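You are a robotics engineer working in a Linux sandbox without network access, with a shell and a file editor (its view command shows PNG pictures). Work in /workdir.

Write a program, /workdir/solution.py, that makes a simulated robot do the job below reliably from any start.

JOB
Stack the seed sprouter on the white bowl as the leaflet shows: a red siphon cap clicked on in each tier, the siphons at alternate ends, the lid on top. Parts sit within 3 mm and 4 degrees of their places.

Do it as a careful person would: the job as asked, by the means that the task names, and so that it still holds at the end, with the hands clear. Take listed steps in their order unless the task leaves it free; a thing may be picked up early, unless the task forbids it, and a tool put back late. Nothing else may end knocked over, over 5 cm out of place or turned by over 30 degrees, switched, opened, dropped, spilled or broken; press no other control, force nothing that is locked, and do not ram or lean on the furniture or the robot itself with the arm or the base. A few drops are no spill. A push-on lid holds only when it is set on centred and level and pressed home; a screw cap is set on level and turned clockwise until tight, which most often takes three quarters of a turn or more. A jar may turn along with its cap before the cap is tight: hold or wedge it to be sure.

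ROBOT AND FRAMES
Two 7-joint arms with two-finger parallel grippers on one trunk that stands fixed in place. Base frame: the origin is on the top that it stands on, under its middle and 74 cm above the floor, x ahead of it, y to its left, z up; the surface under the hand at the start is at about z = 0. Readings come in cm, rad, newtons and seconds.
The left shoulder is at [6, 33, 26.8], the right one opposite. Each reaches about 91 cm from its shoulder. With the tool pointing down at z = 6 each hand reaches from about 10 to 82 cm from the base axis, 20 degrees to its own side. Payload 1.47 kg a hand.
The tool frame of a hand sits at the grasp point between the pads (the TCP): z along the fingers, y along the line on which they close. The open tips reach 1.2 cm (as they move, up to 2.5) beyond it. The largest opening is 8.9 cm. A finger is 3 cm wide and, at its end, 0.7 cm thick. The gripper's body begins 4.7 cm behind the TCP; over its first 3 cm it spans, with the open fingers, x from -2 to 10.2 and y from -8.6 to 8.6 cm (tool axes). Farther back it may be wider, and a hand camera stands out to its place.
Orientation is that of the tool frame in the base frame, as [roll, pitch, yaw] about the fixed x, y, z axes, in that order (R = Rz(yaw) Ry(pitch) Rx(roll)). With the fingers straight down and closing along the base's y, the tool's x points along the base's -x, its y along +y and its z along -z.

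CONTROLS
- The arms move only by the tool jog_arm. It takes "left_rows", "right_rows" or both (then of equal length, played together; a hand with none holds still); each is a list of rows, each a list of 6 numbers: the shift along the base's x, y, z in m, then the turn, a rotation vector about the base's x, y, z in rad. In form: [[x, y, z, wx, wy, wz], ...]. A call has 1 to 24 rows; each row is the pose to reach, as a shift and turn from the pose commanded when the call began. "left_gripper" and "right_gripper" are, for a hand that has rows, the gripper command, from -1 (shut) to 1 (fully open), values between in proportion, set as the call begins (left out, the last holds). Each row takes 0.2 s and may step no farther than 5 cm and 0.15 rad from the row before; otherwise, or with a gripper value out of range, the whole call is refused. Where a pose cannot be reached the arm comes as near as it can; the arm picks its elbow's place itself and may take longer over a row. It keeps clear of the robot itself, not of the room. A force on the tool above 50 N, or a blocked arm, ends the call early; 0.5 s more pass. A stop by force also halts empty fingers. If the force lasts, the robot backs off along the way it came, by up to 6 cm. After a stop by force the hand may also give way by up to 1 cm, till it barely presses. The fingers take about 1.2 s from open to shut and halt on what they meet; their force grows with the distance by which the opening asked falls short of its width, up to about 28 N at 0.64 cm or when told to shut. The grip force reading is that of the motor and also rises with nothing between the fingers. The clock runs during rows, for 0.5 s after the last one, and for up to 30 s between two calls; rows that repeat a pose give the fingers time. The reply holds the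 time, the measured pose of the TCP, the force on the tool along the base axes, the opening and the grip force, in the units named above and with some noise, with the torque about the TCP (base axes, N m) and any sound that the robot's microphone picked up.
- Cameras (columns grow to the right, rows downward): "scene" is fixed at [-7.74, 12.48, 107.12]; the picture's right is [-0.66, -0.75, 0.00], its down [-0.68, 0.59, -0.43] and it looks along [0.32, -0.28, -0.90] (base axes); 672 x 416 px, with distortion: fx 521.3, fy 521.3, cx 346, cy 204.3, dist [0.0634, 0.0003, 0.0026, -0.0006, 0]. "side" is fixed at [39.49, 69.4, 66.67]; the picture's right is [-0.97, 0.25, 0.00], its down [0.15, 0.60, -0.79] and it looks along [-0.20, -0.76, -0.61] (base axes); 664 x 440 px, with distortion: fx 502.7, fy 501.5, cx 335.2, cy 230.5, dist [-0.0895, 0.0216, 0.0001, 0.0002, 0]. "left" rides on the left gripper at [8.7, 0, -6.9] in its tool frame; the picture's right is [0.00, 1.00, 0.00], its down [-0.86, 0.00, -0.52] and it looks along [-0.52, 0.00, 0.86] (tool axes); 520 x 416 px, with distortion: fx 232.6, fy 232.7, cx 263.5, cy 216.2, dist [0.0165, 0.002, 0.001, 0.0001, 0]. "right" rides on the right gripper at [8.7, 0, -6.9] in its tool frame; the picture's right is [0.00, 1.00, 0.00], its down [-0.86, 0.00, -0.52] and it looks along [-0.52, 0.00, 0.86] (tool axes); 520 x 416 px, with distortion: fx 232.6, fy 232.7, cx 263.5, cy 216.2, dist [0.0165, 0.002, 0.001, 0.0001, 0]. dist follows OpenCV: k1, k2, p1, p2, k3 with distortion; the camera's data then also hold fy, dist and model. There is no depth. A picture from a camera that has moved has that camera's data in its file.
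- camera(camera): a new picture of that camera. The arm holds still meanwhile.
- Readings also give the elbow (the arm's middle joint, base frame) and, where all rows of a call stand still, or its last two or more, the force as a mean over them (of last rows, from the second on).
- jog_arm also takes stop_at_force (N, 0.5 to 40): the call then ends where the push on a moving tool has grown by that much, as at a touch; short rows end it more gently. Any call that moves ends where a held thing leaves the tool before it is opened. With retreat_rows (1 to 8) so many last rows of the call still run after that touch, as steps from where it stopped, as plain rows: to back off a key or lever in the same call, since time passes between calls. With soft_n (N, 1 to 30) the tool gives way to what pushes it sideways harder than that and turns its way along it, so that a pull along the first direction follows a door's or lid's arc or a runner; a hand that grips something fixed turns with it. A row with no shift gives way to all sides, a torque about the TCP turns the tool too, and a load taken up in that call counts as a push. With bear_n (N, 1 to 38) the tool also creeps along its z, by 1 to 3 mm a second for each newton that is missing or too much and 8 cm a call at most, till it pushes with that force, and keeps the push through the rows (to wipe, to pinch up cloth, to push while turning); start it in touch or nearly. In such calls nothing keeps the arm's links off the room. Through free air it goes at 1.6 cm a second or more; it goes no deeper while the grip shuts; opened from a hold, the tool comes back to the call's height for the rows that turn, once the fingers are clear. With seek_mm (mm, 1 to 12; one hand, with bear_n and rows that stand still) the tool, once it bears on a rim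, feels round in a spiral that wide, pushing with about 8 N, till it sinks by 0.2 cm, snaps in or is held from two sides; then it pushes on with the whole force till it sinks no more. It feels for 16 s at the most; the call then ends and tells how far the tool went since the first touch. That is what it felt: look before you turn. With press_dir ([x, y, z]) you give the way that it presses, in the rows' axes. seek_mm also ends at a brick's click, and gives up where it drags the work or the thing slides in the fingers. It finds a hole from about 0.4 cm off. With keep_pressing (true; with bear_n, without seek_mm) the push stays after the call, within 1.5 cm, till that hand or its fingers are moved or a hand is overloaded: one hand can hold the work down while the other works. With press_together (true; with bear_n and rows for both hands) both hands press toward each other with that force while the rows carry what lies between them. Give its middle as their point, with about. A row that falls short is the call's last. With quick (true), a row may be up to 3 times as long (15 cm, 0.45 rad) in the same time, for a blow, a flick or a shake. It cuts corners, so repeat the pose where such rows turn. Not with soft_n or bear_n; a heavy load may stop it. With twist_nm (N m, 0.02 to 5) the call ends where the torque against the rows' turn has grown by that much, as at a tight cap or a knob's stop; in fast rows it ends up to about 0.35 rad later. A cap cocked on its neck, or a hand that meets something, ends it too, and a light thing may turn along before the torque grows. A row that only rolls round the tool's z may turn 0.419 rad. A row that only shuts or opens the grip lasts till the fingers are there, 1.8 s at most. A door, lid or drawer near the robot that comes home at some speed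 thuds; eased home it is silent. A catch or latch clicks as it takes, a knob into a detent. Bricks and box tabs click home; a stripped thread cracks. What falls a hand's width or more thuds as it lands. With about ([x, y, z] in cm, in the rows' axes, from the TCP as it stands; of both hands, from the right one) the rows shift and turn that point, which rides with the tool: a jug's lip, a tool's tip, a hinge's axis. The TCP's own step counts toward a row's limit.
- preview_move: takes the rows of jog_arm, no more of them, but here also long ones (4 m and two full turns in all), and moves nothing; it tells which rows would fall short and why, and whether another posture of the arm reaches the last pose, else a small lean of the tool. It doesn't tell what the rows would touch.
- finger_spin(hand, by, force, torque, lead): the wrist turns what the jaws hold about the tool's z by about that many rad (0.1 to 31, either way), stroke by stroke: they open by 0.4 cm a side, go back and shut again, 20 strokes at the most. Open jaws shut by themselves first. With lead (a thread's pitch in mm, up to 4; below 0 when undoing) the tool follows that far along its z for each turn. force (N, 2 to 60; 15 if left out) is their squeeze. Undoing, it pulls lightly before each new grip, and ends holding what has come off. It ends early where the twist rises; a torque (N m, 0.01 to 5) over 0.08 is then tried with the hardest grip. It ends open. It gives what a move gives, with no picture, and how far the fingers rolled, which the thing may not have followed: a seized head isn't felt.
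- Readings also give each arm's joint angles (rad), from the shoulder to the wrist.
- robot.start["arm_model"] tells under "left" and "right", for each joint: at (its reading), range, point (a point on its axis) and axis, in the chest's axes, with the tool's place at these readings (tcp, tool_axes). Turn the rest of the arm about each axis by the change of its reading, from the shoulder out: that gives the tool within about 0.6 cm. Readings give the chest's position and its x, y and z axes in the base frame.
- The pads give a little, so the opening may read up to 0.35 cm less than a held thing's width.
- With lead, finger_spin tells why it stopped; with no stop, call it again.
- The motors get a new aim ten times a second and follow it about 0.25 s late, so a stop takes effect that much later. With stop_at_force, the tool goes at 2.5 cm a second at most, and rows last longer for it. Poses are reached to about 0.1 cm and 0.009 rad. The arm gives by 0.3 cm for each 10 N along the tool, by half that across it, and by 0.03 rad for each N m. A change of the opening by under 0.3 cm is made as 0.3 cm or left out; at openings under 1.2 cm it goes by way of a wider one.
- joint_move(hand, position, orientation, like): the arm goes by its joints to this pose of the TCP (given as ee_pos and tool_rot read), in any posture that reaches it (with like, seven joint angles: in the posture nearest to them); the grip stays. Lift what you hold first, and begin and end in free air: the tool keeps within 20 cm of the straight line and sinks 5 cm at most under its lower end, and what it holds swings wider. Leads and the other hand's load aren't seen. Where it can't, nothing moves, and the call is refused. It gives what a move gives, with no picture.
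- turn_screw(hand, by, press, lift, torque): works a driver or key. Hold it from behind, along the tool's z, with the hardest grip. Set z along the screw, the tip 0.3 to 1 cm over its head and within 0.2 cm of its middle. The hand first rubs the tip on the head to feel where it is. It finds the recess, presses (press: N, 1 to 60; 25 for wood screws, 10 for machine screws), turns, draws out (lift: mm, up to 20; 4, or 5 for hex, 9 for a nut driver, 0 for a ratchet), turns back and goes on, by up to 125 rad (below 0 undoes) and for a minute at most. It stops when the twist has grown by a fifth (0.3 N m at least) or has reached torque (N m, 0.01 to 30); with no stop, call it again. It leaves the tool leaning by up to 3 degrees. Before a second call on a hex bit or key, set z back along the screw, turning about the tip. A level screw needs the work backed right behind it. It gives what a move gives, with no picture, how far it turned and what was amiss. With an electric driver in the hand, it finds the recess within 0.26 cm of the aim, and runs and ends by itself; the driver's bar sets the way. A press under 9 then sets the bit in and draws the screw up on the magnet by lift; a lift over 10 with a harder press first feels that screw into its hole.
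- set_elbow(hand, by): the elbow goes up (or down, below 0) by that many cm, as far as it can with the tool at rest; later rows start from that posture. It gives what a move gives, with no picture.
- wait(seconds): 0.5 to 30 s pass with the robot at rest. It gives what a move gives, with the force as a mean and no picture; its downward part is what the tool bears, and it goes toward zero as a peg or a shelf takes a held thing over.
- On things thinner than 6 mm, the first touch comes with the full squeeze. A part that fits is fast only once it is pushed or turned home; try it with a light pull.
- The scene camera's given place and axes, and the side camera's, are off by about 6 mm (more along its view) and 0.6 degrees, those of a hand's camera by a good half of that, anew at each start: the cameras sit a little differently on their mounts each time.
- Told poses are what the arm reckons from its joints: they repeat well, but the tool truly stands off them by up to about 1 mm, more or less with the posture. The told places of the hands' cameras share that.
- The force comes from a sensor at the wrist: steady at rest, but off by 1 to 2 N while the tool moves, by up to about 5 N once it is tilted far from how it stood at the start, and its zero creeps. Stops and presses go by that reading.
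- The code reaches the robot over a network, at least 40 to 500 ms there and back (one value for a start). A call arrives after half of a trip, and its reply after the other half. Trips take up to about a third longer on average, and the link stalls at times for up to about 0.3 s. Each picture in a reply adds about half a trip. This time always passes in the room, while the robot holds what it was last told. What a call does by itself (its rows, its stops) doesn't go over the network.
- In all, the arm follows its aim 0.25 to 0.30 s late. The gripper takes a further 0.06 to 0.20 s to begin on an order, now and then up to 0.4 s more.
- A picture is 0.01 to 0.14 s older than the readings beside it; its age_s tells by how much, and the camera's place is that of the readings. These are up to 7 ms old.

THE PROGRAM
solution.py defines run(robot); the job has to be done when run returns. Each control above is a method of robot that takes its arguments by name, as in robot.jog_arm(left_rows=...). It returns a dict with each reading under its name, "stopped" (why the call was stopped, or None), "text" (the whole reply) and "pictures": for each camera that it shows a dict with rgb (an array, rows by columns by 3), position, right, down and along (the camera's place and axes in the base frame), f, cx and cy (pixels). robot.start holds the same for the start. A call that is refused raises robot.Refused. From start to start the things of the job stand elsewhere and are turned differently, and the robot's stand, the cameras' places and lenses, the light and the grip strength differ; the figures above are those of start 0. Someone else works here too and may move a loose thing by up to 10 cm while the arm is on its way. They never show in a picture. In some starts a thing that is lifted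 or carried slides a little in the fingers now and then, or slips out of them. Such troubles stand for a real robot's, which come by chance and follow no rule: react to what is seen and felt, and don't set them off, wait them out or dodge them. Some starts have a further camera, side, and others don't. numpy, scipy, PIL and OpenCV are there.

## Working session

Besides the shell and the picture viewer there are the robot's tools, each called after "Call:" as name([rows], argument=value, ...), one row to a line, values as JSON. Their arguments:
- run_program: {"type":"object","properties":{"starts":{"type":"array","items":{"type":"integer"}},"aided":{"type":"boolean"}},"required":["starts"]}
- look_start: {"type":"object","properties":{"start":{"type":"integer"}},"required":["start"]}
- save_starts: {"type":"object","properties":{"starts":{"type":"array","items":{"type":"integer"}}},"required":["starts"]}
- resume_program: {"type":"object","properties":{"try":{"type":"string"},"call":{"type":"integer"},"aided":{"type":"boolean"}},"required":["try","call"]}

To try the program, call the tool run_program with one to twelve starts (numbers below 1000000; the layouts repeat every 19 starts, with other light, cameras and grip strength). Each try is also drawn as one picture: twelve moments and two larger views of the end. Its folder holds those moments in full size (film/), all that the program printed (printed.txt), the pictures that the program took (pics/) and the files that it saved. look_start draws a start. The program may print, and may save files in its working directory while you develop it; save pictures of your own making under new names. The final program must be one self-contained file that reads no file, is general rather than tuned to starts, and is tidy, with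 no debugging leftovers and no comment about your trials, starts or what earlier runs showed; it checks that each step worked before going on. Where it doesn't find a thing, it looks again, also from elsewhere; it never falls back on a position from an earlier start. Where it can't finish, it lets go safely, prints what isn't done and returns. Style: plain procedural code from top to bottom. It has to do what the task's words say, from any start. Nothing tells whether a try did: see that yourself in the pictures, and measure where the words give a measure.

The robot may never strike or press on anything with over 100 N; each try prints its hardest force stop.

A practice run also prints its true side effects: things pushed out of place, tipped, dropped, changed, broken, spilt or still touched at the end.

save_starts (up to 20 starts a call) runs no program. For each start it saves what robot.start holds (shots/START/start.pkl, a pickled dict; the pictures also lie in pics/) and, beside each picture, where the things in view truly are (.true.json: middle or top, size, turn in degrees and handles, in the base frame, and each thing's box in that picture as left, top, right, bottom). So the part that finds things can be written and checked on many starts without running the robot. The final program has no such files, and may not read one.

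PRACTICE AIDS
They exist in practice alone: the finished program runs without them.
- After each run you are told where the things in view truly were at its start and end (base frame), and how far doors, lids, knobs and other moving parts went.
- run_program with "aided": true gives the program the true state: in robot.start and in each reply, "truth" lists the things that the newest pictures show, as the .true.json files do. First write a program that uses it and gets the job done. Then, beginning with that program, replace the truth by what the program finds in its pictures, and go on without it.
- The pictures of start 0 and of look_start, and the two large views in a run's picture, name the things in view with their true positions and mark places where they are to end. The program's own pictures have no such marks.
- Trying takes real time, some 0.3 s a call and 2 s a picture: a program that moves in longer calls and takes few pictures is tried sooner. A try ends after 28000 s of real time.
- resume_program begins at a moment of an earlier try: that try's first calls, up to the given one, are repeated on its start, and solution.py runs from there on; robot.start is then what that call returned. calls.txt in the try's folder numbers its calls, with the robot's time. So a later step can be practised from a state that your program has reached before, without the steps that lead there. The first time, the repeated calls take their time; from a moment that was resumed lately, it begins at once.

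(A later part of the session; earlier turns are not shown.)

View /tmp/sheet_059_start5089.png

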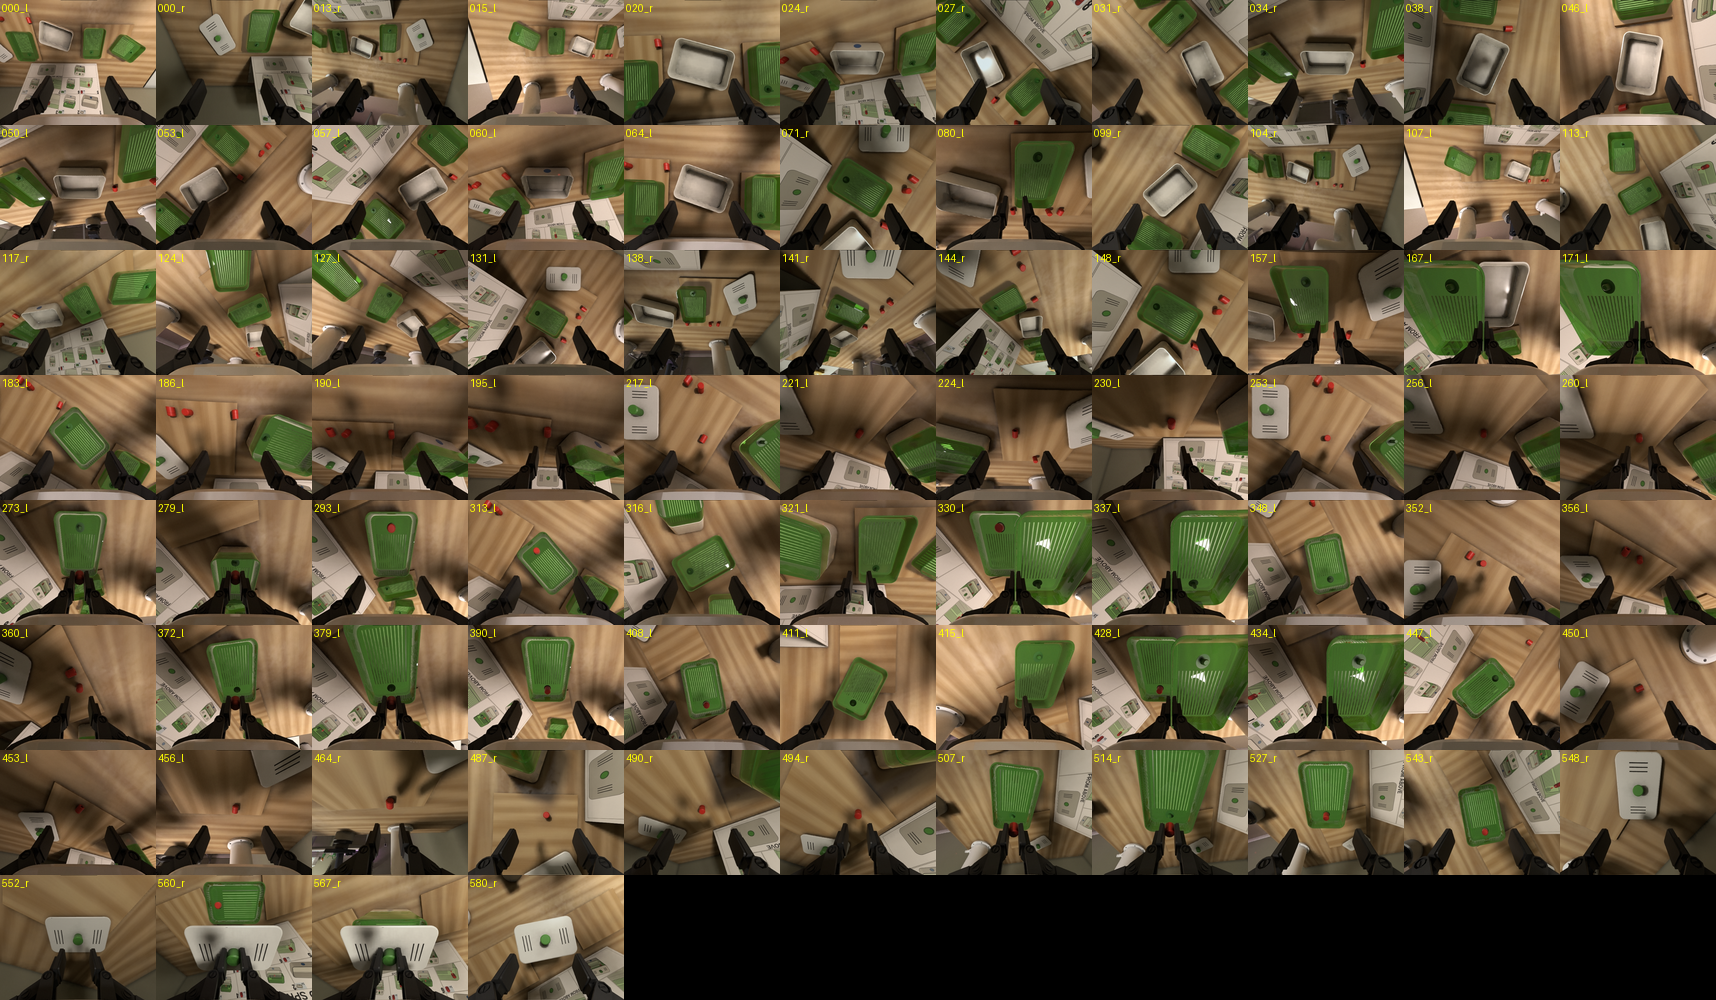

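View /tmp/sheet_059_start5095.png

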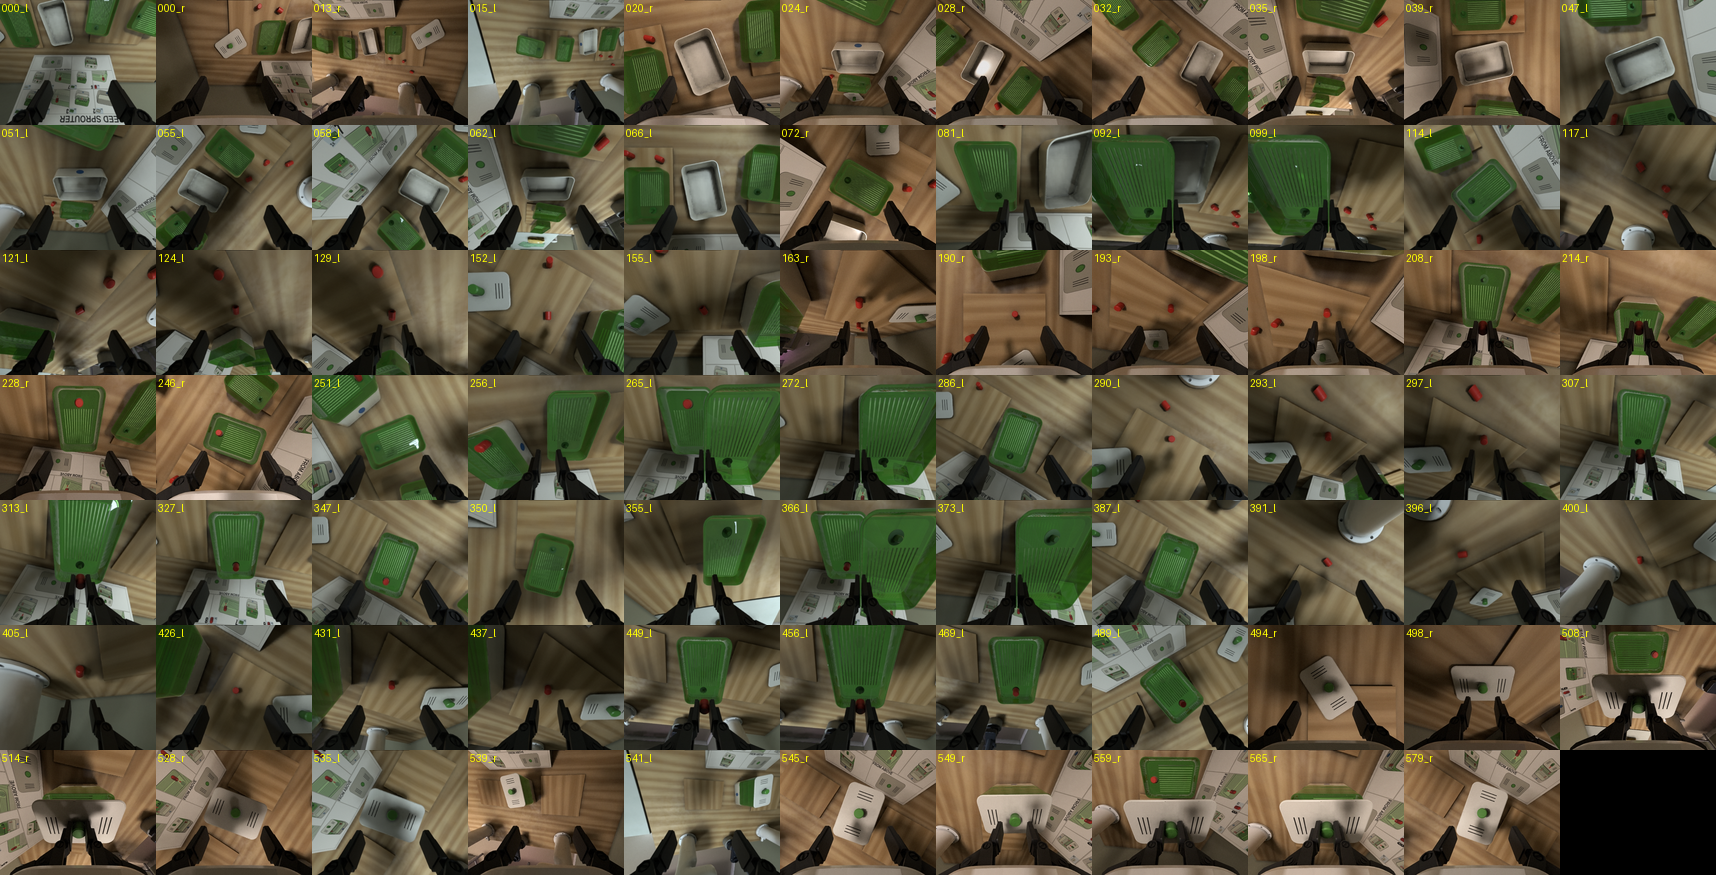

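```bash
cd /workdir && cmp solution.py /tmp/final_059.py && cmp solution.py runs/059_start5084/solution.py && echo "solution.py is the tested final"; grep -n "^import\|^from" solution.py; grep -c "log(" solution.py
```

```text
solution.py is the tested final
7:import cv2
8:import numpy as np
9:from scipy.ndimage import gaussian_filter1d, map_coordinates
10:from scipy.optimize import least_squares
11:from scipy.spatial.distance import cdist
12:from scipy.spatial.transform import Rotation
5
```

```bash
cd /workdir && grep -n "log(\|print(" solution.py
```

```text
715:    view["blue"] = np.log((b + 6) / (r + 6))
717:    green = np.clip((np.log((g + 6) / (plain + 6)) - 0.08) / 0.2, 0, 1)
719:                     "red": np.clip((np.log((r + 6) / (g + 6)) - 0.1) / 0.4, 0, 1)}
1029:        image = np.log(sample(view["bright"], pixels) + 10)
1032:        marks.append(np.log((np.abs(image[4:] - image[:-4])[:, side < 1.0].mean() + 1e-3) / (ribs + 1e-3)))
2049:        print("An action was broken off:", trouble)
2146:    print("Not done: " + ", ".join(step[0] for step in steps) + "." if steps else "The sprouter is stacked.")
```

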